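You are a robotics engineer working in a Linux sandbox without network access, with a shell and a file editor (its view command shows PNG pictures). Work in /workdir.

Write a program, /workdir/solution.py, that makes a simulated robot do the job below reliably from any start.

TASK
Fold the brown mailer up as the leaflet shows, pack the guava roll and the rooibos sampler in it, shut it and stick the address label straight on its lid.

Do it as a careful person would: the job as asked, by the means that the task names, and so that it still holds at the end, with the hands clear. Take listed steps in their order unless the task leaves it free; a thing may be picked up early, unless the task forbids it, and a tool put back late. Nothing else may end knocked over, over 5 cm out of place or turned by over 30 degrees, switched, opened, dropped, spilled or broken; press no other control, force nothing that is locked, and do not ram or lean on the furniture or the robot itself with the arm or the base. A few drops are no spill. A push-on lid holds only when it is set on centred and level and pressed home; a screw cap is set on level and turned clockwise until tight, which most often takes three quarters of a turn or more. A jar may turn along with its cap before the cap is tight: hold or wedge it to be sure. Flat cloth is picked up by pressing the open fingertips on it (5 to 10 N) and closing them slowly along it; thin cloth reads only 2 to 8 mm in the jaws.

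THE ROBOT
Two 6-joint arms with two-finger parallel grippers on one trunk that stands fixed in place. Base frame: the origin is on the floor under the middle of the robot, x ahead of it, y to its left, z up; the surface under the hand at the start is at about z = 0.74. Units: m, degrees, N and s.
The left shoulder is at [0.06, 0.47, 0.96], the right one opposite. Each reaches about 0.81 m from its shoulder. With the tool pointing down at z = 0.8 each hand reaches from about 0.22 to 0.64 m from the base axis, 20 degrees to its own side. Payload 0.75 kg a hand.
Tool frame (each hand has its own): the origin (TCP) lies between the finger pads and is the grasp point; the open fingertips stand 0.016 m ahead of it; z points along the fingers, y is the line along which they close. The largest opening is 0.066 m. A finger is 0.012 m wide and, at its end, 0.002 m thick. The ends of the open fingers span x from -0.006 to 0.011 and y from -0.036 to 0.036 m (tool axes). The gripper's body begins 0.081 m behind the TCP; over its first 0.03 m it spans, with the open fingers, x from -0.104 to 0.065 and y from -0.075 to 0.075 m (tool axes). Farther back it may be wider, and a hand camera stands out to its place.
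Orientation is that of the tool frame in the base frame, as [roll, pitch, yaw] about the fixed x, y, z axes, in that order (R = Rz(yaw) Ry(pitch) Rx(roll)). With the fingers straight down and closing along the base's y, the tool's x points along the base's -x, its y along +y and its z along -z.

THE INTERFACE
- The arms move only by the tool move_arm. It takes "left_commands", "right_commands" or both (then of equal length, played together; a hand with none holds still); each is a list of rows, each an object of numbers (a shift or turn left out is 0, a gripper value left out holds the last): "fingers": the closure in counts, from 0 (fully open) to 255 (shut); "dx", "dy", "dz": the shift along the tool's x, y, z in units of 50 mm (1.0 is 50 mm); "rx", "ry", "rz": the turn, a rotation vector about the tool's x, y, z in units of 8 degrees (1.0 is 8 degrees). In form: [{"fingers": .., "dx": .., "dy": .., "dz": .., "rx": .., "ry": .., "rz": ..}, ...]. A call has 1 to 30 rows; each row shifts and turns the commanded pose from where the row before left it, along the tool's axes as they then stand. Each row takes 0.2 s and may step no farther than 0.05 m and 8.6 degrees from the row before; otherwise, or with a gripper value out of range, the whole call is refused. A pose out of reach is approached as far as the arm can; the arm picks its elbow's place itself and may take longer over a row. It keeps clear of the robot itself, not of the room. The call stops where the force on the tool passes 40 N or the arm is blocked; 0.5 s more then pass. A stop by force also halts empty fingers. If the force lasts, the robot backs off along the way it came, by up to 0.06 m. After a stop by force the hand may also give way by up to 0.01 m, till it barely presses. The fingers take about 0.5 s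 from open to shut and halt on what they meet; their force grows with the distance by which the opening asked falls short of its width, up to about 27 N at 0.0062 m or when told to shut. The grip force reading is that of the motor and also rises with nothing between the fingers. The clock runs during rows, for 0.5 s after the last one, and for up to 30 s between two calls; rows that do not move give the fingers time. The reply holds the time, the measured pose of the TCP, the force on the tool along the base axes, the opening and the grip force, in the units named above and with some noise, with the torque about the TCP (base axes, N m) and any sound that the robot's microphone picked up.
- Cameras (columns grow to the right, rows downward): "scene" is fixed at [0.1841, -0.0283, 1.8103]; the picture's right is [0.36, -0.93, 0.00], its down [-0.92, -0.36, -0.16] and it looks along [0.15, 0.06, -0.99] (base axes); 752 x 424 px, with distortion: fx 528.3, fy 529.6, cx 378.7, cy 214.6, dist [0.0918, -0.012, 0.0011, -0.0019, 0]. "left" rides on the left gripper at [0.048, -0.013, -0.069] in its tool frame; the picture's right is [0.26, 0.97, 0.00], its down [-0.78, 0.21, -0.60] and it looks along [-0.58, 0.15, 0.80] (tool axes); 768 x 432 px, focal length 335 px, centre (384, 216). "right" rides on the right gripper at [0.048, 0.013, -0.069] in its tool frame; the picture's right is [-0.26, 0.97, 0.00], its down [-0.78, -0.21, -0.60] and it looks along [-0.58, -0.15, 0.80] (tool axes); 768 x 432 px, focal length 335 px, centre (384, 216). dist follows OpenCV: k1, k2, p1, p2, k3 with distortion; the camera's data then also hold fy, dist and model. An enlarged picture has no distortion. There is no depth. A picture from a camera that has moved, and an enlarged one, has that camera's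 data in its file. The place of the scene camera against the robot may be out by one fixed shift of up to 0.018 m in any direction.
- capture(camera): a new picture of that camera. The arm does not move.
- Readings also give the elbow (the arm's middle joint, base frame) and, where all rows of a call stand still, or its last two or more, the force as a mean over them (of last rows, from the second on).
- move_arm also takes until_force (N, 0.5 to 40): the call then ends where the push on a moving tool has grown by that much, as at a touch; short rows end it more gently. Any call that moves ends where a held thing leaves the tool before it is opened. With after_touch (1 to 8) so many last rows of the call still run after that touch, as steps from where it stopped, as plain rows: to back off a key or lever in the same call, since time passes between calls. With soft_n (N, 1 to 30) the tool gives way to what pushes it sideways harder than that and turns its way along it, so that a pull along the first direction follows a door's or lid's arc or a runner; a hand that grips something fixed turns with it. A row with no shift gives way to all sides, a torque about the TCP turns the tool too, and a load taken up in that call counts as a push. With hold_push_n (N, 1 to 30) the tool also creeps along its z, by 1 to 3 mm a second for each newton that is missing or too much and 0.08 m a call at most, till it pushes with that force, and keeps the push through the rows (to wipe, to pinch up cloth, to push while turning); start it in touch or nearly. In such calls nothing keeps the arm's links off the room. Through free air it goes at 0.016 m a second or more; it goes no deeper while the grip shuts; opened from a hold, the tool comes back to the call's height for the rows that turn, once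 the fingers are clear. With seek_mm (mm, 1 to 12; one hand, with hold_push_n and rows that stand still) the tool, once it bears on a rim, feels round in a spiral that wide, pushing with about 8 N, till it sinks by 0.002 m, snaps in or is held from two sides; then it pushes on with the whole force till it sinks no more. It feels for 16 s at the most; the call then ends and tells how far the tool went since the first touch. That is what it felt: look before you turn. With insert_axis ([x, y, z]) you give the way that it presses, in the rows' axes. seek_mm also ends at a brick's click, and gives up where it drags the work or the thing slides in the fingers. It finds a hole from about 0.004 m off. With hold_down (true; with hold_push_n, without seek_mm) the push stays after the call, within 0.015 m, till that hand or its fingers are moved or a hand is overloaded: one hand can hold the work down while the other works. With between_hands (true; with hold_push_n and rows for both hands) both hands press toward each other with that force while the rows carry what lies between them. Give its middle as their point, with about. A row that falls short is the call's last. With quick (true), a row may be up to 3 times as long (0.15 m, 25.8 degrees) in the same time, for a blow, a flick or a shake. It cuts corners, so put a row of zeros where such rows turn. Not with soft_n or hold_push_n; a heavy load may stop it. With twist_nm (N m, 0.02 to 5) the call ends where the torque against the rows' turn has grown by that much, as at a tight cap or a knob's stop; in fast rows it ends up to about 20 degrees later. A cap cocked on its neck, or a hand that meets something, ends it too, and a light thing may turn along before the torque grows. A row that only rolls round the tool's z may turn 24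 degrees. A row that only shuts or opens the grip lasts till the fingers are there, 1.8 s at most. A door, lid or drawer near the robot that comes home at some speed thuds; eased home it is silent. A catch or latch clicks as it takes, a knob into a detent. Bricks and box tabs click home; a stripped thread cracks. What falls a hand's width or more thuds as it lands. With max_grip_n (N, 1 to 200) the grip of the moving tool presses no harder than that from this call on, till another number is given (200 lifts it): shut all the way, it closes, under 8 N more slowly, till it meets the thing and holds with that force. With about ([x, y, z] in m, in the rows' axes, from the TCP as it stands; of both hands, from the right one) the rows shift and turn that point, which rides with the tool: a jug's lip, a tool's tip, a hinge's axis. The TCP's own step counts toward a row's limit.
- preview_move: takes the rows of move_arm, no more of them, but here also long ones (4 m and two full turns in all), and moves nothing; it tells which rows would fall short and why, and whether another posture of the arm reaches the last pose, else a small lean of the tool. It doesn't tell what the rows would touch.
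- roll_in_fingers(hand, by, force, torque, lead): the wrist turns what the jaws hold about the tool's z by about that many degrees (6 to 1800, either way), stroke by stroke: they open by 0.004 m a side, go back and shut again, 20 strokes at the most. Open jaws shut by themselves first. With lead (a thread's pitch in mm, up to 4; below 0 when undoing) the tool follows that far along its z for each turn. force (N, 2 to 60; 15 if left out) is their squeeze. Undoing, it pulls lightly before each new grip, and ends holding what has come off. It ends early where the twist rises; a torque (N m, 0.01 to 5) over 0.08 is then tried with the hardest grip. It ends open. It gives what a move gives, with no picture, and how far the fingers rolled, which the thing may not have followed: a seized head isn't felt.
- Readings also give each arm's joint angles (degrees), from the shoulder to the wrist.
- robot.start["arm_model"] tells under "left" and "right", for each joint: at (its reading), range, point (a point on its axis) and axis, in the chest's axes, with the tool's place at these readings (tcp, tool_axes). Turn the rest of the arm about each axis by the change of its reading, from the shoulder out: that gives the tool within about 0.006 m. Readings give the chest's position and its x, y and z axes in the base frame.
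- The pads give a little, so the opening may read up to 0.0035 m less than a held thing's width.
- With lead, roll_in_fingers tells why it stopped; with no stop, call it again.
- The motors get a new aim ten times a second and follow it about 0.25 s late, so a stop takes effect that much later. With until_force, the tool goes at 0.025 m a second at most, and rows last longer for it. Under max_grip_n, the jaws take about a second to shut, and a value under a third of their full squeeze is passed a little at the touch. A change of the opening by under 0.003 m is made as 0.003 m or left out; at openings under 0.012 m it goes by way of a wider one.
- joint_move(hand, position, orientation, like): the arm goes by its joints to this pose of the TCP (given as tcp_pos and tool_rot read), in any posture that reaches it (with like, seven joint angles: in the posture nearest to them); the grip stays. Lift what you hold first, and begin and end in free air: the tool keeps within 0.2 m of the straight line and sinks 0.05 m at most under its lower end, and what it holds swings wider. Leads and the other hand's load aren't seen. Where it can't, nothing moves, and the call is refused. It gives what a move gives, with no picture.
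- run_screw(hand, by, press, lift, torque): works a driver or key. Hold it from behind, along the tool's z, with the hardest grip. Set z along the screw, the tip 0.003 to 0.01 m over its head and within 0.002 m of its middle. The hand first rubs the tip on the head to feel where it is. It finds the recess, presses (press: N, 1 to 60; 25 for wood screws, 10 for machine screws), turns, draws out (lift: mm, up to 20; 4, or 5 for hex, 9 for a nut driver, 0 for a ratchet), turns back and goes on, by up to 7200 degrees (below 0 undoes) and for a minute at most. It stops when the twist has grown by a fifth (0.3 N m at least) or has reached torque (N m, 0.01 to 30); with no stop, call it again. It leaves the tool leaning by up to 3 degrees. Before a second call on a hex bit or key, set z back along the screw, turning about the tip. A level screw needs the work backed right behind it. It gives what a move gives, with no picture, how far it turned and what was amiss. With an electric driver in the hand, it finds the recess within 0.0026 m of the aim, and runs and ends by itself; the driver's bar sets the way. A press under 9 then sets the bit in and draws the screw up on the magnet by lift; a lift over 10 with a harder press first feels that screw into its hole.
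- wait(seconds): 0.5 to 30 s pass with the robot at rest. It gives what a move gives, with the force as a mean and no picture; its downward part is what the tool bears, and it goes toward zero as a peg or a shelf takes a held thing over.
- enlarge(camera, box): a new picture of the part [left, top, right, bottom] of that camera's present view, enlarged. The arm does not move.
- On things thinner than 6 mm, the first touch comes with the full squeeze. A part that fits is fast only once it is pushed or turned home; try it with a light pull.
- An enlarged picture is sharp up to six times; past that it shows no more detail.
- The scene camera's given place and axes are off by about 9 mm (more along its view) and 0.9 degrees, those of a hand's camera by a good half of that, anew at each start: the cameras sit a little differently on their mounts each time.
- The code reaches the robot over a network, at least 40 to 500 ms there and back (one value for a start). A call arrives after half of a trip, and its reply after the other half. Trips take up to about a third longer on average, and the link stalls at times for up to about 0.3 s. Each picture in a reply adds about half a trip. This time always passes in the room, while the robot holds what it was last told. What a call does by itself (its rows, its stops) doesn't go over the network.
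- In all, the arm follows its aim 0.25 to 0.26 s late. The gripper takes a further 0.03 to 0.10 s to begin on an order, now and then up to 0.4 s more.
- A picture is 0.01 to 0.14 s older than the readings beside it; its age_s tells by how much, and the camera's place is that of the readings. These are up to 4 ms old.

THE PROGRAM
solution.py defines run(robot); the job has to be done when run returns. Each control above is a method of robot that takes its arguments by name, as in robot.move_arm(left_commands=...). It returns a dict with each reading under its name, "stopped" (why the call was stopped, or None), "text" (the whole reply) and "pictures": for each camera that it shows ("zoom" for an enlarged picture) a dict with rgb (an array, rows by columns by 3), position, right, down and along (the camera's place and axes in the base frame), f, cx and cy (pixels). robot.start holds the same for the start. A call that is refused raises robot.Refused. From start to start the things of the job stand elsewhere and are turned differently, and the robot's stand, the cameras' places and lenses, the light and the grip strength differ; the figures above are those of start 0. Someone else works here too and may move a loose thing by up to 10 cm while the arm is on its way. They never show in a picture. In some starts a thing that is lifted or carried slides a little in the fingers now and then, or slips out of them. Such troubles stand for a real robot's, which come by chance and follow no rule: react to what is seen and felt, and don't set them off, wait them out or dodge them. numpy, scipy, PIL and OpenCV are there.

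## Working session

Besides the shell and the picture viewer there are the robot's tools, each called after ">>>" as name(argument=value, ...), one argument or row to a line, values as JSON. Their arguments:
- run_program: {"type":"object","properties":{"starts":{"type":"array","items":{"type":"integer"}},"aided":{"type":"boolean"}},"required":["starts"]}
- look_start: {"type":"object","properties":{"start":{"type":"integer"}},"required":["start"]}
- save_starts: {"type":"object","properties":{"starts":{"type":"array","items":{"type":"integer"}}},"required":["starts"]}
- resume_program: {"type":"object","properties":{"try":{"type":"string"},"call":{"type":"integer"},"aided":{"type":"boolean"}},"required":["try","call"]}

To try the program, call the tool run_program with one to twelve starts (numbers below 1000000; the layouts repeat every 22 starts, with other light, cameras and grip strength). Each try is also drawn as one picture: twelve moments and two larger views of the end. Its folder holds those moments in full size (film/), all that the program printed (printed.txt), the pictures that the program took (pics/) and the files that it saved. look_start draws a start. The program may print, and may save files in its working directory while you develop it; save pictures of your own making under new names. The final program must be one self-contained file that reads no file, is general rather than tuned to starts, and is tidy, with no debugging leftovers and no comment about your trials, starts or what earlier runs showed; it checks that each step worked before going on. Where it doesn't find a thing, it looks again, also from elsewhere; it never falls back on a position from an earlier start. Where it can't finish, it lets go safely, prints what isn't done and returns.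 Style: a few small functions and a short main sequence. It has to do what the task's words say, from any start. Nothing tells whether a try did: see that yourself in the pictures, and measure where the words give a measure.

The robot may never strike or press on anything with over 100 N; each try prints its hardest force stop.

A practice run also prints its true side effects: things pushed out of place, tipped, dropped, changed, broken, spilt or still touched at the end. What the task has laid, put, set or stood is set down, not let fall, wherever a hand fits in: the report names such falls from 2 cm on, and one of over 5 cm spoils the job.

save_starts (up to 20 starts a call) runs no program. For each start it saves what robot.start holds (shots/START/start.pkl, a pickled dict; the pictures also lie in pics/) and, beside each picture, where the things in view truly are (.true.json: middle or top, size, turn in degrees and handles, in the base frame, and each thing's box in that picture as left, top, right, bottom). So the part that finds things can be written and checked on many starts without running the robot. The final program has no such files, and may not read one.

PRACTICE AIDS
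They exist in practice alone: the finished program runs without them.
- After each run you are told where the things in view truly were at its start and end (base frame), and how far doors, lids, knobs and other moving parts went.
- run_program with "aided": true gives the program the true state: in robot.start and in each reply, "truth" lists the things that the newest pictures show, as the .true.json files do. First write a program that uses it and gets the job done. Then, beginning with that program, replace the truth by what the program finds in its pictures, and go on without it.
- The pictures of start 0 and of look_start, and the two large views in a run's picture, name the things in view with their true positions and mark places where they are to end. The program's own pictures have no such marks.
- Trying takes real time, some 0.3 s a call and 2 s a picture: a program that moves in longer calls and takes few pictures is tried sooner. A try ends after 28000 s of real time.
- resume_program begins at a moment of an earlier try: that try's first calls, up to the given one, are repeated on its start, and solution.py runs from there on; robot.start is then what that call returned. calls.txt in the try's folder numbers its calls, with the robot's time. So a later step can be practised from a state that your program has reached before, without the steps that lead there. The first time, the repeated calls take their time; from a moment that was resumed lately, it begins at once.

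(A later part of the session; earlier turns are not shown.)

>>> run_program(
  starts=[288,289,290,292,293,295,296,298,301,302,306,307],
  aided=true,
)

```text
start 288: the program ran to its end; ended at 1214 s after 888 calls; force stops 0; side effects: none; picture: runs/095_start288/film.png
truly, at the start (base frame, m): brown mailer middle [0.355, -0.009, 0.741], turned -117.0 degrees; guava roll middle [0.417, 0.327, 0.748], turned 60.0 degrees; brown mailer inside top [0.359, -0.011, 0.743], turned -117.0 degrees; rooibos sampler middle [0.297, 0.241, 0.749], turned -104.0 degrees; address label middle [0.305, -0.417, 0.815], turned -74.0 degrees; brown mailer left front ear middle [0.333, 0.132, 0.741], turned to -0.0 degrees (shut 90.0, open 0.0); brown mailer left outer wall middle [0.412, 0.1, 0.741], turned to -0.0 degrees (shut 90.0, open 0.0); brown mailer right outer wall middle [0.299, -0.119, 0.741], turned to -0.0 degrees (shut 90.0, open 0.0); brown mailer left wall top middle [0.427, 0.129, 0.741], turned to 0.0 degrees (shut 90.0, open 0.0); brown mailer right front ear middle [0.227, -0.072, 0.741], turned to -0.0 degrees (shut 90.0, open 0.0); brown mailer right wall top middle [0.284, -0.148, 0.741], turned to 0.0 degrees (shut 90.0, open 0.0); brown mailer left inner wall middle [0.442, 0.158, 0.741], turned to 0.0 degrees (shut 90.0, open 0.0); brown mailer front wall middle [0.279, 0.03, 0.741], turned to 0.0 degrees (shut 90.0, open 0.0); brown mailer right inner wall middle [0.269, -0.176, 0.741], turned to 0.0 degrees (shut 90.0, open 0.0); brown mailer right back ear middle [0.378, -0.15, 0.741], turned to 0.0 degrees (shut 90.0, open 0.0); brown mailer left back ear middle [0.483, 0.054, 0.741], turned to 0.0 degrees (shut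 90.0, open 0.0)
truly, at the end (base frame, m): brown mailer middle [0.418, 0.017, 0.741], turned -93.0 degrees; address label middle [0.417, 0.016, 0.802], turned -93.0 degrees; brown mailer left wall top middle [0.423, 0.107, 0.801], turned to 87.3 degrees (shut 90.0, open 0.0); brown mailer right wall top middle [0.414, -0.074, 0.801], turned to 90.3 degrees (shut 90.0, open 0.0); brown mailer left outer wall middle [0.423, 0.11, 0.771], turned to 89.5 degrees (shut 90.0, open 0.0); brown mailer right outer wall middle [0.414, -0.077, 0.771], turned to 89.5 degrees (shut 90.0, open 0.0); brown mailer left inner wall middle [0.422, 0.103, 0.772], turned to 92.0 degrees (shut 90.0, open 0.0); label feeder middle [0.345, -0.405, 0.777], turned -74.0 degrees; brown mailer left lid wing middle [0.422, 0.094, 0.779], turned to 103.2 degrees (shut 90.0, open 0.0); brown mailer right front ear middle [0.382, -0.072, 0.77], turned to 89.5 degrees (shut 90.0, open 0.0); brown mailer right inner wall middle [0.414, -0.07, 0.771], turned to 89.0 degrees (shut 90.0, open 0.0); brown mailer right lid wing middle [0.415, -0.06, 0.779], turned to 103.2 degrees (shut 90.0, open 0.0); brown mailer lid middle [0.419, 0.017, 0.8], turned to 89.8 degrees (shut 90.0, open 0.0); white plug middle [0.274, 0.466, 0.746], turned -179.0 degrees; brown mailer tuck flap middle [0.365, 0.019, 0.773], turned to 89.8 degrees (shut 90.0, open 0.0); brown mailer front wall middle [0.362, 0.019, 0.771], turned to 89.4 degrees (shut 90.0, open 0.0)
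truly, parts that move: brown mailer left front ear turns from 90 (shut) to 0 (open) degrees: -0 at the start, -12.7 to 153.9 on the way, 89.5 at the end; brown mailer left outer wall turns from 90 (shut) to 0 (open) degrees: -0 at the start, -0 to 90.5 on the way, 89.5 at the end; brown mailer right outer wall turns from 90 (shut) to 0 (open) degrees: -0 at the start, -0 to 90.5 on the way, 89.5 at the end; brown mailer left wall top turns from 90 (shut) to 0 (open) degrees: 0 at the start, 0 to 94.8 on the way, 87.3 at the end; brown mailer right front ear turns from 90 (shut) to 0 (open) degrees: -0 at the start, -12.7 to 161.8 on the way, 89.5 at the end; brown mailer right wall top turns from 90 (shut) to 0 (open) degrees: 0 at the start, -0.3 to 98.8 on the way, 90.3 at the end; brown mailer left inner wall turns from 90 (shut) to 0 (open) degrees: 0 at the start, 0 to 110.4 on the way, 92 at the end; brown mailer front wall turns from 90 (shut) to 0 (open) degrees: 0 at the start, 0 to 142.3 on the way, 89.4 at the end
DONE

start 289: the program ran to its end; ended at 1050 s after 909 calls; force stops 0; side effects: none; picture: runs/095_start289/film.png
truly, at the start (base frame, m): brown mailer middle [0.323, 0.003, 0.741], turned -118.0 degrees; guava roll middle [0.346, 0.362, 0.748], turned 141.0 degrees; brown mailer inside top [0.326, 0.001, 0.743], turned -118.0 degrees; rooibos sampler middle [0.474, 0.282, 0.749], turned 98.0 degrees; address label middle [0.339, -0.384, 0.815], turned -103.0 degrees; brown mailer back wall middle [0.399, -0.038, 0.741], turned to -0.0 degrees (shut 90.0, open 0.0); brown mailer right back ear middle [0.343, -0.138, 0.741], turned to 0.0 degrees (shut 90.0, open 0.0); brown mailer right outer wall middle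 [0.265, -0.105, 0.741], turned to -0.0 degrees (shut 90.0, open 0.0); brown mailer right wall top middle [0.249, -0.134, 0.741], turned to 0.0 degrees (shut 90.0, open 0.0); brown mailer right lid wing middle [0.425, -0.17, 0.741], turned to 0.0 degrees (shut 90.0, open 0.0); brown mailer lid middle [0.473, -0.078, 0.741], turned to -0.0 degrees (shut 90.0, open 0.0); brown mailer right inner wall middle [0.234, -0.163, 0.741], turned to 0.0 degrees (shut 90.0, open 0.0); brown mailer right front ear middle [0.194, -0.058, 0.741], turned to -0.0 degrees (shut 90.0, open 0.0); brown mailer front wall middle [0.247, 0.043, 0.741], turned to 0.0 degrees (shut 90.0, open 0.0); brown mailer left back ear middle [0.452, 0.064, 0.741], turned to 0.0 degrees (shut 90.0, open 0.0); brown mailer left outer wall middle [0.381, 0.111, 0.741], turned to -0.0 degrees (shut 90.0, open 0.0)
truly, at the end (base frame, m): brown mailer middle [0.42, 0.022, 0.741], turned -92.0 degrees; address label middle [0.418, 0.02, 0.801], turned -91.0 degrees; brown mailer left wall top middle [0.422, 0.112, 0.801], turned to 89.5 degrees (shut 90.0, open 0.0); brown mailer right wall top middle [0.417, -0.069, 0.801], turned to 89.8 degrees (shut 90.0, open 0.0); brown mailer left outer wall middle [0.422, 0.115, 0.771], turned to 89.5 degrees (shut 90.0, open 0.0); label feeder middle [0.38, -0.393, 0.777], turned -103.0 degrees; brown mailer right outer wall middle [0.417, -0.072, 0.771], turned to 89.5 degrees (shut 90.0, open 0.0); brown mailer left inner wall middle [0.422, 0.108, 0.772], turned to 89.8 degrees (shut 90.0, open 0.0); brown mailer left lid wing middle [0.422, 0.099, 0.778], turned to 103.2 degrees (shut 90.0, open 0.0); brown mailer right inner wall middle [0.417, -0.065,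 0.772], turned to 89.5 degrees (shut 90.0, open 0.0); brown mailer right lid wing middle [0.418, -0.055, 0.778], turned to 103.2 degrees (shut 90.0, open 0.0); brown mailer lid middle [0.42, 0.022, 0.799], turned to 90.3 degrees (shut 90.0, open 0.0); white plug middle [0.31, 0.482, 0.746], turned 178.0 degrees; brown mailer tuck flap middle [0.366, 0.023, 0.772], turned to 89.3 degrees (shut 90.0, open 0.0); brown mailer front wall middle [0.363, 0.023, 0.771], turned to 89.4 degrees (shut 90.0, open 0.0); brown mailer back wall middle [0.476, 0.02, 0.771], turned to 91.0 degrees (shut 90.0, open 0.0)
truly, parts that move: brown mailer back wall turns from 90 (shut) to 0 (open) degrees: -0 at the start, -0 to 92.4 on the way, 91 at the end; brown mailer right back ear turns from 90 (shut) to 0 (open) degrees: 0 at the start, -10.9 to 155.3 on the way, 89.5 at the end; brown mailer right outer wall turns from 90 (shut) to 0 (open) degrees: -0 at the start, -0 to 90.5 on the way, 89.5 at the end; brown mailer right wall top turns from 90 (shut) to 0 (open) degrees: 0 at the start, -0.3 to 99.1 on the way, 89.8 at the end; brown mailer right lid wing turns from 90 (shut) to 0 (open) degrees: 0 at the start, -0.8 to 172 on the way, 103.2 at the end; brown mailer lid turns from 90 (shut) to 0 (open) degrees: -0 at the start, -1.1 to 91.5 on the way, 90.3 at the end; brown mailer right inner wall turns from 90 (shut) to 0 (open) degrees: 0 at the start, 0 to 107.5 on the way, 89.5 at the end; brown mailer right front ear turns from 90 (shut) to 0 (open) degrees: -0 at the start, -9.7 to 161.1 on the way, 89.5 at the end
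DONE

start 290: the program ran to its end; ended at 1214 s after 925 calls; force stops 0; side effects: none; picture: runs/095_start290/film.png
truly, at the start (base frame, m): brown mailer middle [0.293, 0.03, 0.741], turned -86.0 degrees; guava roll middle [0.242, 0.323, 0.748], turned -116.0 degrees; brown mailer inside top [0.297, 0.03, 0.743], turned -86.0 degrees; rooibos sampler middle [0.407, 0.366, 0.749], turned 124.0 degrees; address label middle [0.467, -0.257, 0.815], turned -99.0 degrees; brown mailer back wall middle [0.379, 0.036, 0.741], turned to -0.0 degrees (shut 90.0, open 0.0); brown mailer left inner wall middle [0.279, 0.217, 0.741], turned to 0.0 degrees (shut 90.0, open 0.0); brown mailer right back ear middle [0.386, -0.078, 0.741], turned to 0.0 degrees (shut 90.0, open 0.0); brown mailer right outer wall middle [0.303, -0.093, 0.741], turned to -0.0 degrees (shut 90.0, open 0.0); brown mailer left back ear middle [0.369, 0.151, 0.741], turned to 0.0 degrees (shut 90.0, open 0.0); brown mailer left wall top middle [0.281, 0.185, 0.741], turned to 0.0 degrees (shut 90.0, open 0.0); brown mailer right wall top middle [0.305, -0.126, 0.741], turned to 0.0 degrees (shut 90.0, open 0.0); brown mailer right lid wing middle [0.472, -0.061, 0.741], turned to 0.0 degrees (shut 90.0, open 0.0); brown mailer lid middle [0.463, 0.043, 0.741], turned to -0.0 degrees (shut 90.0, open 0.0); brown mailer left lid wing middle [0.456, 0.146, 0.741], turned to 0.0 degrees (shut 90.0, open 0.0); brown mailer left outer wall middle [0.284, 0.152, 0.741], turned to -0.0 degrees (shut 90.0, open 0.0)
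truly, at the end (base frame, m): brown mailer middle [0.414, 0.07, 0.741], turned -92.0 degrees; address label middle [0.414, 0.068, 0.8], turned -91.0 degrees; brown mailer left wall top middle [0.416, 0.16, 0.801], turned to 88.0 degrees (shut 90.0, open 0.0); label feeder middle [0.508, -0.264, 0.777], turned -99.0 degrees; brown mailer right wall top middle [0.411, -0.02, 0.801], turned to 90.0 degrees (shut 90.0, open 0.0); brown mailer left outer wall middle [0.416, 0.164, 0.771], turned to 89.5 degrees (shut 90.0, open 0.0); brown mailer left front ear middle [0.385, 0.161, 0.77], turned to 89.5 degrees (shut 90.0, open 0.0); brown mailer left inner wall middle [0.416, 0.156, 0.772], turned to 91.3 degrees (shut 90.0, open 0.0); brown mailer right outer wall middle [0.411, -0.023, 0.771], turned to 89.5 degrees (shut 90.0, open 0.0); brown mailer right front ear middle [0.379, -0.019, 0.77], turned to 89.5 degrees (shut 90.0, open 0.0); brown mailer left lid wing middle [0.417, 0.147, 0.777], turned to 103.2 degrees (shut 90.0, open 0.0); brown mailer right inner wall middle [0.411, -0.016, 0.772], turned to 89.3 degrees (shut 90.0, open 0.0); brown mailer right lid wing middle [0.412, -0.007, 0.777], turned to 103.2 degrees (shut 90.0, open 0.0); brown mailer lid middle [0.414, 0.07, 0.798], turned to 91.5 degrees (shut 90.0, open 0.0); brown mailer front wall middle [0.357, 0.072, 0.771], turned to 89.5 degrees (shut 90.0, open 0.0); brown mailer tuck flap middle [0.36, 0.072, 0.77], turned to 88.1 degrees (shut 90.0, open 0.0)
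truly, parts that move: brown mailer back wall turns from 90 (shut) to 0 (open) degrees: -0 at the start, -0 to 92.4 on the way, 91 at the end; brown mailer left inner wall turns from 90 (shut) to 0 (open) degrees: 0 at the start, 0 to 110.9 on the way, 91.3 at the end; brown mailer right back ear turns from 90 (shut) to 0 (open) degrees: 0 at the start, -8.1 to 155.8 on the way, 89.5 at the end; brown mailer right outer wall turns from 90 (shut) to 0 (open) degrees: -0 at the start, -0 to 90.5 on the way, 89.5 at the end; brown mailer left back ear turns from 90 (shut) to 0 (open) degrees: 0 at the start, -8.1 to 152.5 on the way, 89.5 at the end; brown mailer left wall top turns from 90 (shut) to 0 (open) degrees: 0 at the start, 0 to 91.8 on the way, 88 at the end; brown mailer right wall top turns from 90 (shut) to 0 (open) degrees: 0 at the start, -0.3 to 99.2 on the way, 90 at the end; brown mailer right lid wing turns from 90 (shut) to 0 (open) degrees: 0 at the start, -0.9 to 172 on the way, 103.2 at the end
DONE

start 292: the program ran to its end; ended at 1024 s after 911 calls; force stops 0; side effects: none; picture: runs/095_start292/film.png
truly, at the start (base frame, m): brown mailer middle [0.332, 0.1, 0.741], turned -110.0 degrees; guava roll middle [0.318, 0.341, 0.748], turned -151.0 degrees; brown mailer inside top [0.336, 0.098, 0.743], turned -110.0 degrees; rooibos sampler middle [0.519, 0.345, 0.749], turned 66.0 degrees; address label middle [0.262, -0.351, 0.815], turned -118.0 degrees; brown mailer right back ear middle [0.371, -0.037, 0.741], turned to 0.0 degrees (shut 90.0, open 0.0); brown mailer right outer wall middle [0.289, -0.015, 0.741], turned to -0.0 degrees (shut 90.0, open 0.0); brown mailer right wall top middle [0.278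, -0.046, 0.741], turned to 0.0 degrees (shut 90.0, open 0.0); brown mailer right inner wall middle [0.266, -0.076, 0.741], turned to 0.0 degrees (shut 90.0, open 0.0); brown mailer right lid wing middle [0.456, -0.057, 0.741], turned to 0.0 degrees (shut 90.0, open 0.0); brown mailer back wall middle [0.413, 0.07, 0.741], turned to -0.0 degrees (shut 90.0, open 0.0); brown mailer right front ear middle [0.213, 0.022, 0.741], turned to -0.0 degrees (shut 90.0, open 0.0); brown mailer lid middle [0.492, 0.04, 0.741], turned to -0.0 degrees (shut 90.0, open 0.0); brown mailer left inner wall middle [0.398, 0.276, 0.741], turned to 0.0 degrees (shut 90.0, open 0.0); brown mailer front wall middle [0.252, 0.13, 0.741], turned to 0.0 degrees (shut 90.0, open 0.0); brown mailer left wall top middle [0.387, 0.246, 0.741], turned to 0.0 degrees (shut 90.0, open 0.0)
truly, at the end (base frame, m): brown mailer middle [0.41, 0.021, 0.741], turned -91.0 degrees; address label middle [0.41, 0.019, 0.8], turned -91.0 degrees; brown mailer left wall top middle [0.412, 0.111, 0.801], turned to 88.0 degrees (shut 90.0, open 0.0); brown mailer right wall top middle [0.407, -0.07, 0.8], turned to 91.2 degrees (shut 90.0, open 0.0); brown mailer left outer wall middle [0.412, 0.114, 0.771], turned to 89.5 degrees (shut 90.0, open 0.0); brown mailer left front ear middle [0.38, 0.111, 0.77], turned to 89.5 degrees (shut 90.0, open 0.0); brown mailer right outer wall middle [0.407, -0.073, 0.771], turned to 89.5 degrees (shut 90.0, open 0.0); label feeder middle [0.3, -0.37, 0.777], turned -118.0 degrees; brown mailer left inner wall middle [0.412, 0.107, 0.772], turned to 91.3 degrees (shut 90.0, open 0.0); brown mailer right front ear middle [0.376, -0.069, 0.77], turned to 89.5 degrees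 (shut 90.0, open 0.0); brown mailer right inner wall middle [0.407, -0.066, 0.771], turned to 88.1 degrees (shut 90.0, open 0.0); brown mailer left lid wing middle [0.412, 0.098, 0.777], turned to 103.1 degrees (shut 90.0, open 0.0); brown mailer right lid wing middle [0.408, -0.057, 0.777], turned to 103.1 degrees (shut 90.0, open 0.0); brown mailer lid middle [0.41, 0.021, 0.798], turned to 91.5 degrees (shut 90.0, open 0.0); white plug middle [0.306, 0.497, 0.746], turned -179.0 degrees; brown mailer front wall middle [0.353, 0.022, 0.771], turned to 89.5 degrees (shut 90.0, open 0.0)
truly, parts that move: brown mailer right back ear turns from 90 (shut) to 0 (open) degrees: 0 at the start, -12.2 to 156.1 on the way, 89.5 at the end; brown mailer right outer wall turns from 90 (shut) to 0 (open) degrees: -0 at the start, -0 to 90.5 on the way, 89.5 at the end; brown mailer right wall top turns from 90 (shut) to 0 (open) degrees: 0 at the start, -0.1 to 99.2 on the way, 91.2 at the end; brown mailer right inner wall turns from 90 (shut) to 0 (open) degrees: 0 at the start, -1.7 to 99.1 on the way, 88.1 at the end; brown mailer right lid wing turns from 90 (shut) to 0 (open) degrees: 0 at the start, -1 to 172 on the way, 103.1 at the end; brown mailer back wall turns from 90 (shut) to 0 (open) degrees: -0 at the start, -0 to 92.4 on the way, 91 at the end; brown mailer right front ear turns from 90 (shut) to 0 (open) degrees: -0 at the start, -6.3 to 155.6 on the way, 89.5 at the end; brown mailer lid turns from 90 (shut) to 0 (open) degrees: -0 at the start, -1.2 to 91.5 on the way, 91.5 at the end
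DONE

start 293: the program ran to its end; ended at 1009 s after 904 calls; force stops 0; side effects: none; picture: runs/095_start293/film.png
truly, at the start (base frame, m): brown mailer middle [0.314, -0.019, 0.741], turned -122.0 degrees; guava roll middle [0.468, 0.294, 0.748], turned -145.0 degrees; brown mailer inside top [0.318, -0.021, 0.743], turned -122.0 degrees; rooibos sampler middle [0.279, 0.283, 0.749], turned -88.0 degrees; address label middle [0.3, -0.358, 0.815], turned -107.0 degrees; brown mailer left front ear middle [0.303, 0.123, 0.741], turned to -0.0 degrees (shut 90.0, open 0.0); brown mailer right outer wall middle [0.249, -0.123, 0.741], turned to -0.0 degrees (shut 90.0, open 0.0); brown mailer right wall top middle [0.232, -0.151, 0.741], turned to 0.0 degrees (shut 90.0, open 0.0); brown mailer right back ear middle [0.325, -0.161, 0.741], turned to 0.0 degrees (shut 90.0, open 0.0); brown mailer right front ear middle [0.182, -0.071, 0.741], turned to -0.0 degrees (shut 90.0, open 0.0); brown mailer left wall top middle [0.397, 0.113, 0.741], turned to 0.0 degrees (shut 90.0, open 0.0); brown mailer left outer wall middle [0.379, 0.085, 0.741], turned to -0.0 degrees (shut 90.0, open 0.0); brown mailer left inner wall middle [0.414, 0.141, 0.741], turned to 0.0 degrees (shut 90.0, open 0.0); brown mailer right inner wall middle [0.215, -0.178, 0.741], turned to 0.0 degrees (shut 90.0, open 0.0); brown mailer back wall middle [0.387, -0.064, 0.741], turned to -0.0 degrees (shut 90.0, open 0.0); brown mailer front wall middle [0.241, 0.027, 0.741], turned to 0.0 degrees (shut 90.0, open 0.0)
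truly, at the end (base frame, m): brown mailer middle [0.4, 0.021, 0.741], turned -91.0 degrees; address label middle [0.399, 0.024, 0.8], turned -91.0 degrees; brown mailer right wall top middle [0.399, -0.069, 0.8], turned to 92.0 degrees (shut 90.0, open 0.0); label feeder middle [0.34, -0.371, 0.777], turned -107.0 degrees; brown mailer left wall top middle [0.4, 0.111, 0.801], turned to 85.9 degrees (shut 90.0, open 0.0); brown mailer right outer wall middle [0.399, -0.073, 0.771], turned to 89.5 degrees (shut 90.0, open 0.0); brown mailer right inner wall middle [0.399, -0.065, 0.771], turned to 87.3 degrees (shut 90.0, open 0.0); brown mailer left outer wall middle [0.4, 0.115, 0.771], turned to 89.5 degrees (shut 90.0, open 0.0); brown mailer right lid wing middle [0.399, -0.056, 0.777], turned to 103.2 degrees (shut 90.0, open 0.0); brown mailer left front ear middle [0.369, 0.111, 0.77], turned to 89.5 degrees (shut 90.0, open 0.0); brown mailer left inner wall middle [0.4, 0.107, 0.772], turned to 93.4 degrees (shut 90.0, open 0.0); brown mailer left lid wing middle [0.401, 0.098, 0.777], turned to 103.2 degrees (shut 90.0, open 0.0); brown mailer lid middle [0.4, 0.021, 0.798], turned to 91.4 degrees (shut 90.0, open 0.0); white plug middle [0.295, 0.498, 0.746], turned -178.0 degrees; brown mailer front wall middle [0.343, 0.022, 0.771], turned to 89.4 degrees (shut 90.0, open 0.0); brown mailer tuck flap middle [0.346, 0.021, 0.77], turned to 88.2 degrees (shut 90.0, open 0.0)
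truly, parts that move: brown mailer left front ear turns from 90 (shut) to 0 (open) degrees: -0 at the start, -13 to 153.6 on the way, 89.5 at the end; brown mailer right outer wall turns from 90 (shut) to 0 (open) degrees: -0 at the start, -0 to 90.5 on the way, 89.5 at the end; brown mailer right wall top turns from 90 (shut) to 0 (open) degrees: 0 at the start, -0.2 to 99 on the way, 92 at the end; brown mailer right back ear turns from 90 (shut) to 0 (open) degrees: 0 at the start, -11 to 156.2 on the way, 89.5 at the end; brown mailer right front ear turns from 90 (shut) to 0 (open) degrees: -0 at the start, -13 to 162.9 on the way, 89.5 at the end; brown mailer left wall top turns from 90 (shut) to 0 (open) degrees: 0 at the start, 0 to 93.4 on the way, 85.9 at the end; brown mailer left outer wall turns from 90 (shut) to 0 (open) degrees: -0 at the start, -0 to 90.6 on the way, 89.5 at the end; brown mailer left inner wall turns from 90 (shut) to 0 (open) degrees: 0 at the start, 0 to 110 on the way, 93.4 at the end
DONE

start 295: the program ran to its end; ended at 1111 s after 939 calls; force stops 0; side effects: none; picture: runs/095_start295/film.png
truly, at the start (base frame, m): brown mailer middle [0.284, 0.053, 0.741], turned -93.0 degrees; guava roll middle [0.452, 0.317, 0.748], turned 8.0 degrees; brown mailer inside top [0.288, 0.052, 0.743], turned -93.0 degrees; rooibos sampler middle [0.305, 0.369, 0.749], turned 51.0 degrees; address label middle [0.274, -0.39, 0.815], turned -89.0 degrees; brown mailer right back ear middle [0.363, -0.067, 0.741], turned to 0.0 degrees (shut 90.0, open 0.0); brown mailer right outer wall middle [0.278, -0.07, 0.741], turned to -0.0 degrees (shut 90.0, open 0.0); brown mailer right wall top middle [0.276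, -0.103, 0.741], turned to 0.0 degrees (shut 90.0, open 0.0); brown mailer right lid wing middle [0.45, -0.06, 0.741], turned to 0.0 degrees (shut 90.0, open 0.0); brown mailer right inner wall middle [0.274, -0.135, 0.741], turned to 0.0 degrees (shut 90.0, open 0.0); brown mailer back wall middle [0.37, 0.048, 0.741], turned to -0.0 degrees (shut 90.0, open 0.0); brown mailer left back ear middle [0.375, 0.163, 0.741], turned to 0.0 degrees (shut 90.0, open 0.0); brown mailer left lid wing middle [0.461, 0.147, 0.741], turned to 0.0 degrees (shut 90.0, open 0.0); brown mailer left inner wall middle [0.294, 0.24, 0.741], turned to 0.0 degrees (shut 90.0, open 0.0); brown mailer lid middle [0.454, 0.043, 0.741], turned to -0.0 degrees (shut 90.0, open 0.0); brown mailer left wall top middle [0.292, 0.208, 0.741], turned to 0.0 degrees (shut 90.0, open 0.0)
truly, at the end (base frame, m): brown mailer middle [0.422, 0.027, 0.741], turned -91.0 degrees; address label middle [0.422, 0.029, 0.8], turned -91.0 degrees; brown mailer left wall top middle [0.423, 0.118, 0.801], turned to 88.3 degrees (shut 90.0, open 0.0); brown mailer right wall top middle [0.421, -0.063, 0.8], turned to 90.9 degrees (shut 90.0, open 0.0); brown mailer left outer wall middle [0.423, 0.121, 0.771], turned to 89.5 degrees (shut 90.0, open 0.0); brown mailer left front ear middle [0.392, 0.118, 0.77], turned to 89.5 degrees (shut 90.0, open 0.0); brown mailer left inner wall middle [0.423, 0.114, 0.772], turned to 91.0 degrees (shut 90.0, open 0.0); brown mailer right outer wall middle [0.421, -0.066, 0.771], turned to 89.5 degrees (shut 90.0, open 0.0); brown mailer left lid wing middle [0.424, 0.104, 0.777], turned to 103.2 degrees (shut 90.0, open 0.0); brown mailer right inner wall middle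 [0.421, -0.059, 0.771], turned to 88.4 degrees (shut 90.0, open 0.0); brown mailer right lid wing middle [0.422, -0.05, 0.777], turned to 103.2 degrees (shut 90.0, open 0.0); label feeder middle [0.316, -0.389, 0.777], turned -89.0 degrees; brown mailer lid middle [0.423, 0.027, 0.798], turned to 91.5 degrees (shut 90.0, open 0.0); white plug middle [0.325, 0.485, 0.746], turned 179.0 degrees; brown mailer front wall middle [0.365, 0.028, 0.771], turned to 89.5 degrees (shut 90.0, open 0.0); brown mailer tuck flap middle [0.368, 0.028, 0.77], turned to 88.1 degrees (shut 90.0, open 0.0)
truly, parts that move: brown mailer right back ear turns from 90 (shut) to 0 (open) degrees: 0 at the start, -10.3 to 155.9 on the way, 89.5 at the end; brown mailer right outer wall turns from 90 (shut) to 0 (open) degrees: -0 at the start, -0 to 90.5 on the way, 89.5 at the end; brown mailer right wall top turns from 90 (shut) to 0 (open) degrees: 0 at the start, -0.2 to 99.3 on the way, 90.9 at the end; brown mailer right lid wing turns from 90 (shut) to 0 (open) degrees: 0 at the start, -2.4 to 172 on the way, 103.2 at the end; brown mailer right inner wall turns from 90 (shut) to 0 (open) degrees: 0 at the start, 0 to 108.8 on the way, 88.4 at the end; brown mailer back wall turns from 90 (shut) to 0 (open) degrees: -0 at the start, -0 to 92.4 on the way, 91 at the end; brown mailer left back ear turns from 90 (shut) to 0 (open) degrees: 0 at the start, -10.3 to 156.3 on the way, 89.5 at the end; brown mailer left lid wing turns from 90 (shut) to 0 (open) degrees: 0 at the start, -5.5 to 172 on the way, 103.2 at the end
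DONE

start 296: the program ran to its end; ended at 1038 s after 914 calls; force stops 0; side effects: none; picture: runs/095_start296/film.png
truly, at the start (base frame, m): brown mailer middle [0.296, 0.021, 0.741], turned -63.0 degrees; guava roll middle [0.423, 0.384, 0.748], turned 47.0 degrees; brown mailer inside top [0.299, 0.023, 0.743], turned -63.0 degrees; rooibos sampler middle [0.241, 0.42, 0.749], turned 83.0 degrees; address label middle [0.394, -0.295, 0.815], turned -101.0 degrees; brown mailer right outer wall middle [0.351, -0.089, 0.741], turned to -0.0 degrees (shut 90.0, open 0.0); brown mailer right back ear middle [0.423, -0.043, 0.741], turned to 0.0 degrees (shut 90.0, open 0.0); brown mailer right wall top middle [0.366, -0.118, 0.741], turned to 0.0 degrees (shut 90.0, open 0.0); brown mailer back wall middle [0.373, 0.06, 0.741], turned to -0.0 degrees (shut 90.0, open 0.0); brown mailer right inner wall middle [0.381, -0.147, 0.741], turned to 0.0 degrees (shut 90.0, open 0.0); brown mailer right front ear middle [0.272, -0.12, 0.741], turned to -0.0 degrees (shut 90.0, open 0.0); brown mailer front wall middle [0.219, -0.018, 0.741], turned to 0.0 degrees (shut 90.0, open 0.0); brown mailer right lid wing middle [0.496, 0.006, 0.741], turned to 0.0 degrees (shut 90.0, open 0.0); brown mailer lid middle [0.448, 0.098, 0.741], turned to -0.0 degrees (shut 90.0, open 0.0); brown mailer left outer wall middle [0.24, 0.131, 0.741], turned to -0.0 degrees (shut 90.0, open 0.0); dryer leaflet middle [0.675, 0.296, 0.873], turned 100.0 degrees
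truly, at the end (base frame, m): brown mailer middle [0.404, 0.047, 0.741], turned -93.0 degrees; address label middle [0.404, 0.048, 0.8], turned -93.0 degrees; label feeder middle [0.435, -0.302, 0.777], turned -101.0 degrees; brown mailer right wall top middle [0.4, -0.043, 0.8], turned to 92.4 degrees (shut 90.0, open 0.0); brown mailer left wall top middle [0.409, 0.137, 0.801], turned to 83.1 degrees (shut 90.0, open 0.0); brown mailer right outer wall middle [0.399, -0.046, 0.771], turned to 89.5 degrees (shut 90.0, open 0.0); brown mailer left outer wall middle [0.409, 0.141, 0.771], turned to 89.6 degrees (shut 90.0, open 0.0); brown mailer right front ear middle [0.368, -0.041, 0.77], turned to 89.5 degrees (shut 90.0, open 0.0); brown mailer right inner wall middle [0.4, -0.039, 0.771], turned to 86.9 degrees (shut 90.0, open 0.0); brown mailer left inner wall middle [0.409, 0.134, 0.772], turned to 96.2 degrees (shut 90.0, open 0.0); brown mailer right lid wing middle [0.401, -0.03, 0.778], turned to 103.2 degrees (shut 90.0, open 0.0); brown mailer left lid wing middle [0.409, 0.124, 0.778], turned to 103.2 degrees (shut 90.0, open 0.0); brown mailer lid middle [0.405, 0.047, 0.799], turned to 91.0 degrees (shut 90.0, open 0.0); brown mailer tuck flap middle [0.351, 0.05, 0.771], turned to 88.6 degrees (shut 90.0, open 0.0); brown mailer front wall middle [0.348, 0.05, 0.771], turned to 89.5 degrees (shut 90.0, open 0.0); brown mailer back wall middle [0.46, 0.044, 0.771], turned to 91.0 degrees (shut 90.0, open 0.0)
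truly, parts that move: brown mailer right outer wall turns from 90 (shut) to 0 (open) degrees: -0 at the start, -0 to 90.5 on the way, 89.5 at the end; brown mailer right back ear turns from 90 (shut) to 0 (open) degrees: 0 at the start, -8.5 to 155.7 on the way, 89.5 at the end; brown mailer right wall top turns from 90 (shut) to 0 (open) degrees: 0 at the start, -0.2 to 99.1 on the way, 92.4 at the end; brown mailer back wall turns from 90 (shut) to 0 (open) degrees: -0 at the start, -0 to 91.8 on the way, 91 at the end; brown mailer right inner wall turns from 90 (shut) to 0 (open) degrees: 0 at the start, 0 to 99.5 on the way, 86.9 at the end; brown mailer right front ear turns from 90 (shut) to 0 (open) degrees: -0 at the start, -4.8 to 163.4 on the way, 89.5 at the end; brown mailer front wall turns from 90 (shut) to 0 (open) degrees: 0 at the start, 0 to 138.2 on the way, 89.5 at the end; brown mailer right lid wing turns from 90 (shut) to 0 (open) degrees: 0 at the start, -1.2 to 172 on the way, 103.2 at the end
DONE

start 298: the program ran to its end; ended at 1252 s after 981 calls; force stops 0; side effects: none; picture: runs/095_start298/film.png
truly, at the start (base frame, m): brown mailer middle [0.319, -0.14, 0.741], turned -121.0 degrees; guava roll middle [0.534, 0.146, 0.748], turned -96.0 degrees; brown mailer inside top [0.323, -0.142, 0.743], turned -121.0 degrees; rooibos sampler middle [0.353, 0.22, 0.749], turned -41.0 degrees; address label middle [0.295, -0.448, 0.815], turned -99.0 degrees; label feeder middle [0.336, -0.454, 0.777], turned -99.0 degrees; brown mailer right lid wing middle [0.414, -0.317, 0.741], turned to 0.0 degrees (shut 90.0, open 0.0); brown mailer right back ear middle [0.334, -0.282, 0.741], turned to 0.0 degrees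 (shut 90.0, open 0.0); brown mailer left front ear middle [0.305, 0.001, 0.741], turned to -0.0 degrees (shut 90.0, open 0.0); brown mailer lid middle [0.466, -0.227, 0.741], turned to -0.0 degrees (shut 90.0, open 0.0); brown mailer left wall top middle [0.398, -0.006, 0.741], turned to 0.0 degrees (shut 90.0, open 0.0); brown mailer left outer wall middle [0.382, -0.035, 0.741], turned to -0.0 degrees (shut 90.0, open 0.0); brown mailer tuck flap middle [0.535, -0.268, 0.741], turned to -0.0 degrees (shut 90.0, open 0.0); brown mailer back wall middle [0.393, -0.184, 0.741], turned to -0.0 degrees (shut 90.0, open 0.0); brown mailer left inner wall middle [0.415, 0.022, 0.741], turned to 0.0 degrees (shut 90.0, open 0.0); brown mailer right outer wall middle [0.257, -0.246, 0.741], turned to -0.0 degrees (shut 90.0, open 0.0)
truly, at the end (base frame, m): brown mailer middle [0.417, 0.016, 0.741], turned -91.0 degrees; address label middle [0.418, 0.012, 0.8], turned -91.0 degrees; brown mailer right wall top middle [0.416, -0.074, 0.801], turned to 90.4 degrees (shut 90.0, open 0.0); brown mailer left wall top middle [0.419, 0.106, 0.801], turned to 85.4 degrees (shut 90.0, open 0.0); brown mailer right outer wall middle [0.416, -0.077, 0.771], turned to 89.5 degrees (shut 90.0, open 0.0); brown mailer left outer wall middle [0.419, 0.11, 0.771], turned to 89.5 degrees (shut 90.0, open 0.0); brown mailer right front ear middle [0.384, -0.073, 0.77], turned to 89.5 degrees (shut 90.0, open 0.0); brown mailer right inner wall middle [0.416, -0.07, 0.771], turned to 88.9 degrees (shut 90.0, open 0.0); brown mailer left inner wall middle [0.419, 0.103, 0.772], turned to 93.9 degrees (shut 90.0, open 0.0); brown mailer right lid wing middle [0.417, -0.061, 0.777], turned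 to 103.2 degrees (shut 90.0, open 0.0); brown mailer left lid wing middle [0.42, 0.093, 0.777], turned to 103.2 degrees (shut 90.0, open 0.0); white plug middle [0.383, 0.426, 0.746], turned 169.0 degrees; label feeder middle [0.336, -0.454, 0.777], turned -99.0 degrees; blue plug middle [0.32, 0.467, 0.746], turned 169.0 degrees; brown mailer lid middle [0.418, 0.016, 0.798], turned to 91.5 degrees (shut 90.0, open 0.0); brown mailer front wall middle [0.361, 0.017, 0.771], turned to 89.5 degrees (shut 90.0, open 0.0)
truly, parts that move: brown mailer right lid wing turns from 90 (shut) to 0 (open) degrees: 0 at the start, -1 to 172 on the way, 103.2 at the end; brown mailer right back ear turns from 90 (shut) to 0 (open) degrees: 0 at the start, -7.8 to 155.9 on the way, 89.5 at the end; brown mailer left front ear turns from 90 (shut) to 0 (open) degrees: -0 at the start, -12.7 to 152.8 on the way, 89.5 at the end; brown mailer lid turns from 90 (shut) to 0 (open) degrees: -0 at the start, -1.5 to 91.5 on the way, 91.5 at the end; brown mailer left wall top turns from 90 (shut) to 0 (open) degrees: 0 at the start, 0 to 90.8 on the way, 85.4 at the end; brown mailer left outer wall turns from 90 (shut) to 0 (open) degrees: -0 at the start, -0.9 to 90.9 on the way, 89.5 at the end; brown mailer tuck flap turns from 90 (shut) to 0 (open) degrees: -0 at the start, -0 to 141 on the way, 88.1 at the end; brown mailer back wall turns from 90 (shut) to 0 (open) degrees: -0 at the start, -0 to 91.9 on the way, 90.9 at the end
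DONE

start 301: the program ran to its end; ended at 1076 s after 959 calls; force stops 0; side effects: none; picture: runs/095_start301/film.png
truly, at the start (base frame, m): brown mailer middle [0.358, -0.125, 0.741], turned -126.0 degrees; guava roll middle [0.376, 0.262, 0.748], turned -46.0 degrees; brown mailer inside top [0.362, -0.127, 0.743], turned -126.0 degrees; rooibos sampler middle [0.533, 0.281, 0.749], turned -148.0 degrees; address label middle [0.334, -0.467, 0.815], turned -70.0 degrees; brown mailer back wall middle [0.428, -0.176, 0.741], turned to -0.0 degrees (shut 90.0, open 0.0); brown mailer right back ear middle [0.359, -0.267, 0.741], turned to 0.0 degrees (shut 90.0, open 0.0); brown mailer right outer wall middle [0.286, -0.224, 0.741], turned to -0.0 degrees (shut 90.0, open 0.0); brown mailer right wall top middle [0.266, -0.25, 0.741], turned to 0.0 degrees (shut 90.0, open 0.0); brown mailer lid middle [0.496, -0.226, 0.741], turned to -0.0 degrees (shut 90.0, open 0.0); brown mailer right lid wing middle [0.435, -0.31, 0.741], turned to 0.0 degrees (shut 90.0, open 0.0); brown mailer front wall middle [0.289, -0.074, 0.741], turned to 0.0 degrees (shut 90.0, open 0.0); brown mailer right inner wall middle [0.247, -0.276, 0.741], turned to 0.0 degrees (shut 90.0, open 0.0); brown mailer right front ear middle [0.222, -0.167, 0.741], turned to -0.0 degrees (shut 90.0, open 0.0); brown mailer left back ear middle [0.495, -0.082, 0.741], turned to 0.0 degrees (shut 90.0, open 0.0); brown mailer left outer wall middle [0.431, -0.026, 0.741], turned to -0.0 degrees (shut 90.0, open 0.0)
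truly, at the end (base frame, m): brown mailer middle [0.417, 0.006, 0.741], turned -90.0 degrees; address label middle [0.418, 0.005, 0.801], turned -90.0 degrees; brown mailer left wall top middle [0.417, 0.096, 0.801], turned to 85.8 degrees (shut 90.0, open 0.0); brown mailer right wall top middle [0.416, -0.084, 0.8], turned to 90.5 degrees (shut 90.0, open 0.0); brown mailer left outer wall middle [0.417, 0.1, 0.771], turned to 89.5 degrees (shut 90.0, open 0.0); white plug middle [0.4, 0.403, 0.746], turned 169.0 degrees; brown mailer left front ear middle [0.385, 0.097, 0.77], turned to 89.5 degrees (shut 90.0, open 0.0); brown mailer right outer wall middle [0.416, -0.087, 0.771], turned to 89.5 degrees (shut 90.0, open 0.0); brown mailer left inner wall middle [0.417, 0.093, 0.772], turned to 93.4 degrees (shut 90.0, open 0.0); brown mailer right front ear middle [0.384, -0.084, 0.77], turned to 89.5 degrees (shut 90.0, open 0.0); brown mailer right inner wall middle [0.416, -0.08, 0.771], turned to 88.8 degrees (shut 90.0, open 0.0); brown mailer left lid wing middle [0.417, 0.083, 0.778], turned to 103.2 degrees (shut 90.0, open 0.0); brown mailer right lid wing middle [0.417, -0.071, 0.778], turned to 103.2 degrees (shut 90.0, open 0.0); label feeder middle [0.374, -0.452, 0.777], turned -70.0 degrees; blue plug middle [0.336, 0.444, 0.746], turned 169.0 degrees; brown mailer lid middle [0.417, 0.006, 0.799], turned to 90.6 degrees (shut 90.0, open 0.0)
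truly, parts that move: brown mailer back wall turns from 90 (shut) to 0 (open) degrees: -0 at the start, -0 to 92.2 on the way, 91 at the end; brown mailer right back ear turns from 90 (shut) to 0 (open) degrees: 0 at the start, -9.7 to 155.3 on the way, 89.5 at the end; brown mailer right outer wall turns from 90 (shut) to 0 (open) degrees: -0 at the start, -0 to 90.5 on the way, 89.5 at the end; brown mailer right wall top turns from 90 (shut) to 0 (open) degrees: 0 at the start, -0.2 to 99.1 on the way, 90.5 at the end; brown mailer lid turns from 90 (shut) to 0 (open) degrees: -0 at the start, -0.8 to 91.5 on the way, 90.6 at the end; brown mailer right lid wing turns from 90 (shut) to 0 (open) degrees: 0 at the start, -1 to 172 on the way, 103.2 at the end; brown mailer front wall turns from 90 (shut) to 0 (open) degrees: 0 at the start, 0 to 142 on the way, 89.4 at the end; brown mailer right inner wall turns from 90 (shut) to 0 (open) degrees: 0 at the start, 0 to 106.1 on the way, 88.8 at the end
DONE

start 302: the program ran to its end; ended at 993 s after 876 calls; force stops 0; side effects: none; picture: runs/095_start302/film.png
truly, at the start (base frame, m): brown mailer middle [0.317, -0.005, 0.741], turned -89.0 degrees; guava roll middle [0.37, 0.349, 0.748], turned 83.0 degrees; brown mailer inside top [0.321, -0.005, 0.743], turned -89.0 degrees; rooibos sampler middle [0.518, 0.34, 0.749], turned 93.0 degrees; address label middle [0.507, -0.332, 0.815], turned -92.0 degrees; brown mailer right outer wall middle [0.32, -0.128, 0.741], turned to -0.0 degrees (shut 90.0, open 0.0); brown mailer right wall top middle [0.321, -0.161, 0.741], turned to 0.0 degrees (shut 90.0, open 0.0); brown mailer right back ear middle [0.405, -0.118, 0.741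], turned to 0.0 degrees (shut 90.0, open 0.0); brown mailer right inner wall middle [0.322, -0.193, 0.741], turned to 0.0 degrees (shut 90.0, open 0.0); brown mailer right front ear middle [0.236, -0.122, 0.741], turned to -0.0 degrees (shut 90.0, open 0.0); brown mailer left inner wall middle [0.313, 0.183, 0.741], turned to 0.0 degrees (shut 90.0, open 0.0); brown mailer left wall top middle [0.313, 0.151, 0.741], turned to 0.0 degrees (shut 90.0, open 0.0); brown mailer left outer wall middle [0.314, 0.118, 0.741], turned to -0.0 degrees (shut 90.0, open 0.0); brown mailer back wall middle [0.404, -0.003, 0.741], turned to -0.0 degrees (shut 90.0, open 0.0); brown mailer front wall middle [0.232, -0.007, 0.741], turned to 0.0 degrees (shut 90.0, open 0.0); brown mailer left front ear middle [0.23, 0.108, 0.741], turned to -0.0 degrees (shut 90.0, open 0.0)
truly, at the end (base frame, m): brown mailer middle [0.415, 0.022, 0.741], turned -92.0 degrees; address label middle [0.413, 0.023, 0.801], turned -92.0 degrees; brown mailer left wall top middle [0.419, 0.112, 0.801], turned to 87.4 degrees (shut 90.0, open 0.0); brown mailer right wall top middle [0.411, -0.068, 0.8], turned to 90.8 degrees (shut 90.0, open 0.0); brown mailer left outer wall middle [0.419, 0.116, 0.771], turned to 89.5 degrees (shut 90.0, open 0.0); brown mailer left front ear middle [0.387, 0.114, 0.77], turned to 89.5 degrees (shut 90.0, open 0.0); brown mailer right outer wall middle [0.411, -0.071, 0.771], turned to 89.5 degrees (shut 90.0, open 0.0); brown mailer left inner wall middle [0.419, 0.109, 0.772], turned to 91.9 degrees (shut 90.0, open 0.0); brown mailer left lid wing middle [0.419, 0.099, 0.778], turned to 103.2 degrees (shut 90.0, open 0.0); brown mailer right front ear middle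 [0.379, -0.066, 0.77], turned to 89.5 degrees (shut 90.0, open 0.0); brown mailer right inner wall middle [0.411, -0.064, 0.771], turned to 88.5 degrees (shut 90.0, open 0.0); brown mailer right lid wing middle [0.412, -0.055, 0.778], turned to 103.2 degrees (shut 90.0, open 0.0); label feeder middle [0.549, -0.334, 0.777], turned -92.0 degrees; brown mailer lid middle [0.416, 0.022, 0.799], turned to 90.3 degrees (shut 90.0, open 0.0); brown mailer tuck flap middle [0.361, 0.024, 0.772], turned to 89.3 degrees (shut 90.0, open 0.0); brown mailer front wall middle [0.358, 0.025, 0.771], turned to 89.4 degrees (shut 90.0, open 0.0)
truly, parts that move: brown mailer right outer wall turns from 90 (shut) to 0 (open) degrees: -0 at the start, -0.6 to 90.5 on the way, 89.5 at the end; brown mailer right wall top turns from 90 (shut) to 0 (open) degrees: 0 at the start, -0.2 to 99.3 on the way, 90.8 at the end; brown mailer right back ear turns from 90 (shut) to 0 (open) degrees: 0 at the start, -8.7 to 156.5 on the way, 89.5 at the end; brown mailer right inner wall turns from 90 (shut) to 0 (open) degrees: 0 at the start, 0 to 99.9 on the way, 88.5 at the end; brown mailer right front ear turns from 90 (shut) to 0 (open) degrees: -0 at the start, -9.8 to 154.1 on the way, 89.5 at the end; brown mailer left inner wall turns from 90 (shut) to 0 (open) degrees: 0 at the start, 0 to 110.6 on the way, 91.9 at the end; brown mailer left wall top turns from 90 (shut) to 0 (open) degrees: 0 at the start, 0 to 91.1 on the way, 87.4 at the end; brown mailer left outer wall turns from 90 (shut) to 0 (open) degrees: -0 at the start, -0 to 90.5 on the way, 89.5 at the end
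DONE

start 306: the program ran to its end; ended at 1295 s after 931 calls; force stops 0; side effects: none; picture: runs/095_start306/film.png
truly, at the start (base frame, m): brown mailer middle [0.318, 0.061, 0.741], turned -79.0 degrees; guava roll middle [0.366, 0.344, 0.748], turned 62.0 degrees; brown mailer inside top [0.322, 0.061, 0.743], turned -79.0 degrees; rooibos sampler middle [0.503, 0.347, 0.749], turned -80.0 degrees; address label middle [0.356, -0.339, 0.815], turned -92.0 degrees; brown mailer right wall top middle [0.347, -0.092, 0.741], turned to 0.0 degrees (shut 90.0, open 0.0); brown mailer right outer wall middle [0.341, -0.06, 0.741], turned to -0.0 degrees (shut 90.0, open 0.0); brown mailer right inner wall middle [0.353, -0.124, 0.741], turned to 0.0 degrees (shut 90.0, open 0.0); brown mailer right front ear middle [0.256, -0.068, 0.741], turned to -0.0 degrees (shut 90.0, open 0.0); brown mailer right back ear middle [0.423, -0.036, 0.741], turned to 0.0 degrees (shut 90.0, open 0.0); brown mailer left lid wing middle [0.466, 0.195, 0.741], turned to 0.0 degrees (shut 90.0, open 0.0); brown mailer left back ear middle [0.379, 0.189, 0.741], turned to 0.0 degrees (shut 90.0, open 0.0); brown mailer front wall middle [0.234, 0.044, 0.741], turned to 0.0 degrees (shut 90.0, open 0.0); brown mailer back wall middle [0.402, 0.077, 0.741], turned to -0.0 degrees (shut 90.0, open 0.0); brown mailer left inner wall middle [0.282, 0.245, 0.741], turned to 0.0 degrees (shut 90.0, open 0.0); brown mailer right lid wing middle [0.506, -0.009, 0.741], turned to 0.0 degrees (shut 90.0, open 0.0)
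truly, at the end (base frame, m): brown mailer middle [0.412, 0.014, 0.741], turned -92.0 degrees; address label middle [0.413, 0.01, 0.8], turned -92.0 degrees; label feeder middle [0.398, -0.34, 0.777], turned -92.0 degrees; brown mailer left wall top middle [0.415, 0.104, 0.801], turned to 85.0 degrees (shut 90.0, open 0.0); brown mailer right wall top middle [0.409, -0.076, 0.801], turned to 88.9 degrees (shut 90.0, open 0.0); brown mailer left outer wall middle [0.415, 0.107, 0.771], turned to 89.5 degrees (shut 90.0, open 0.0); brown mailer left inner wall middle [0.415, 0.1, 0.772], turned to 94.3 degrees (shut 90.0, open 0.0); brown mailer right outer wall middle [0.409, -0.08, 0.771], turned to 89.5 degrees (shut 90.0, open 0.0); brown mailer left lid wing middle [0.416, 0.091, 0.777], turned to 103.2 degrees (shut 90.0, open 0.0); brown mailer right front ear middle [0.377, -0.075, 0.77], turned to 89.5 degrees (shut 90.0, open 0.0); brown mailer right inner wall middle [0.409, -0.073, 0.772], turned to 90.4 degrees (shut 90.0, open 0.0); brown mailer right lid wing middle [0.41, -0.063, 0.777], turned to 103.2 degrees (shut 90.0, open 0.0); brown mailer lid middle [0.413, 0.014, 0.798], turned to 91.5 degrees (shut 90.0, open 0.0); brown mailer front wall middle [0.356, 0.016, 0.771], turned to 89.5 degrees (shut 90.0, open 0.0); brown mailer tuck flap middle [0.359, 0.016, 0.77], turned to 88.1 degrees (shut 90.0, open 0.0); brown mailer back wall middle [0.468, 0.012, 0.771], turned to 91.0 degrees (shut 90.0, open 0.0)
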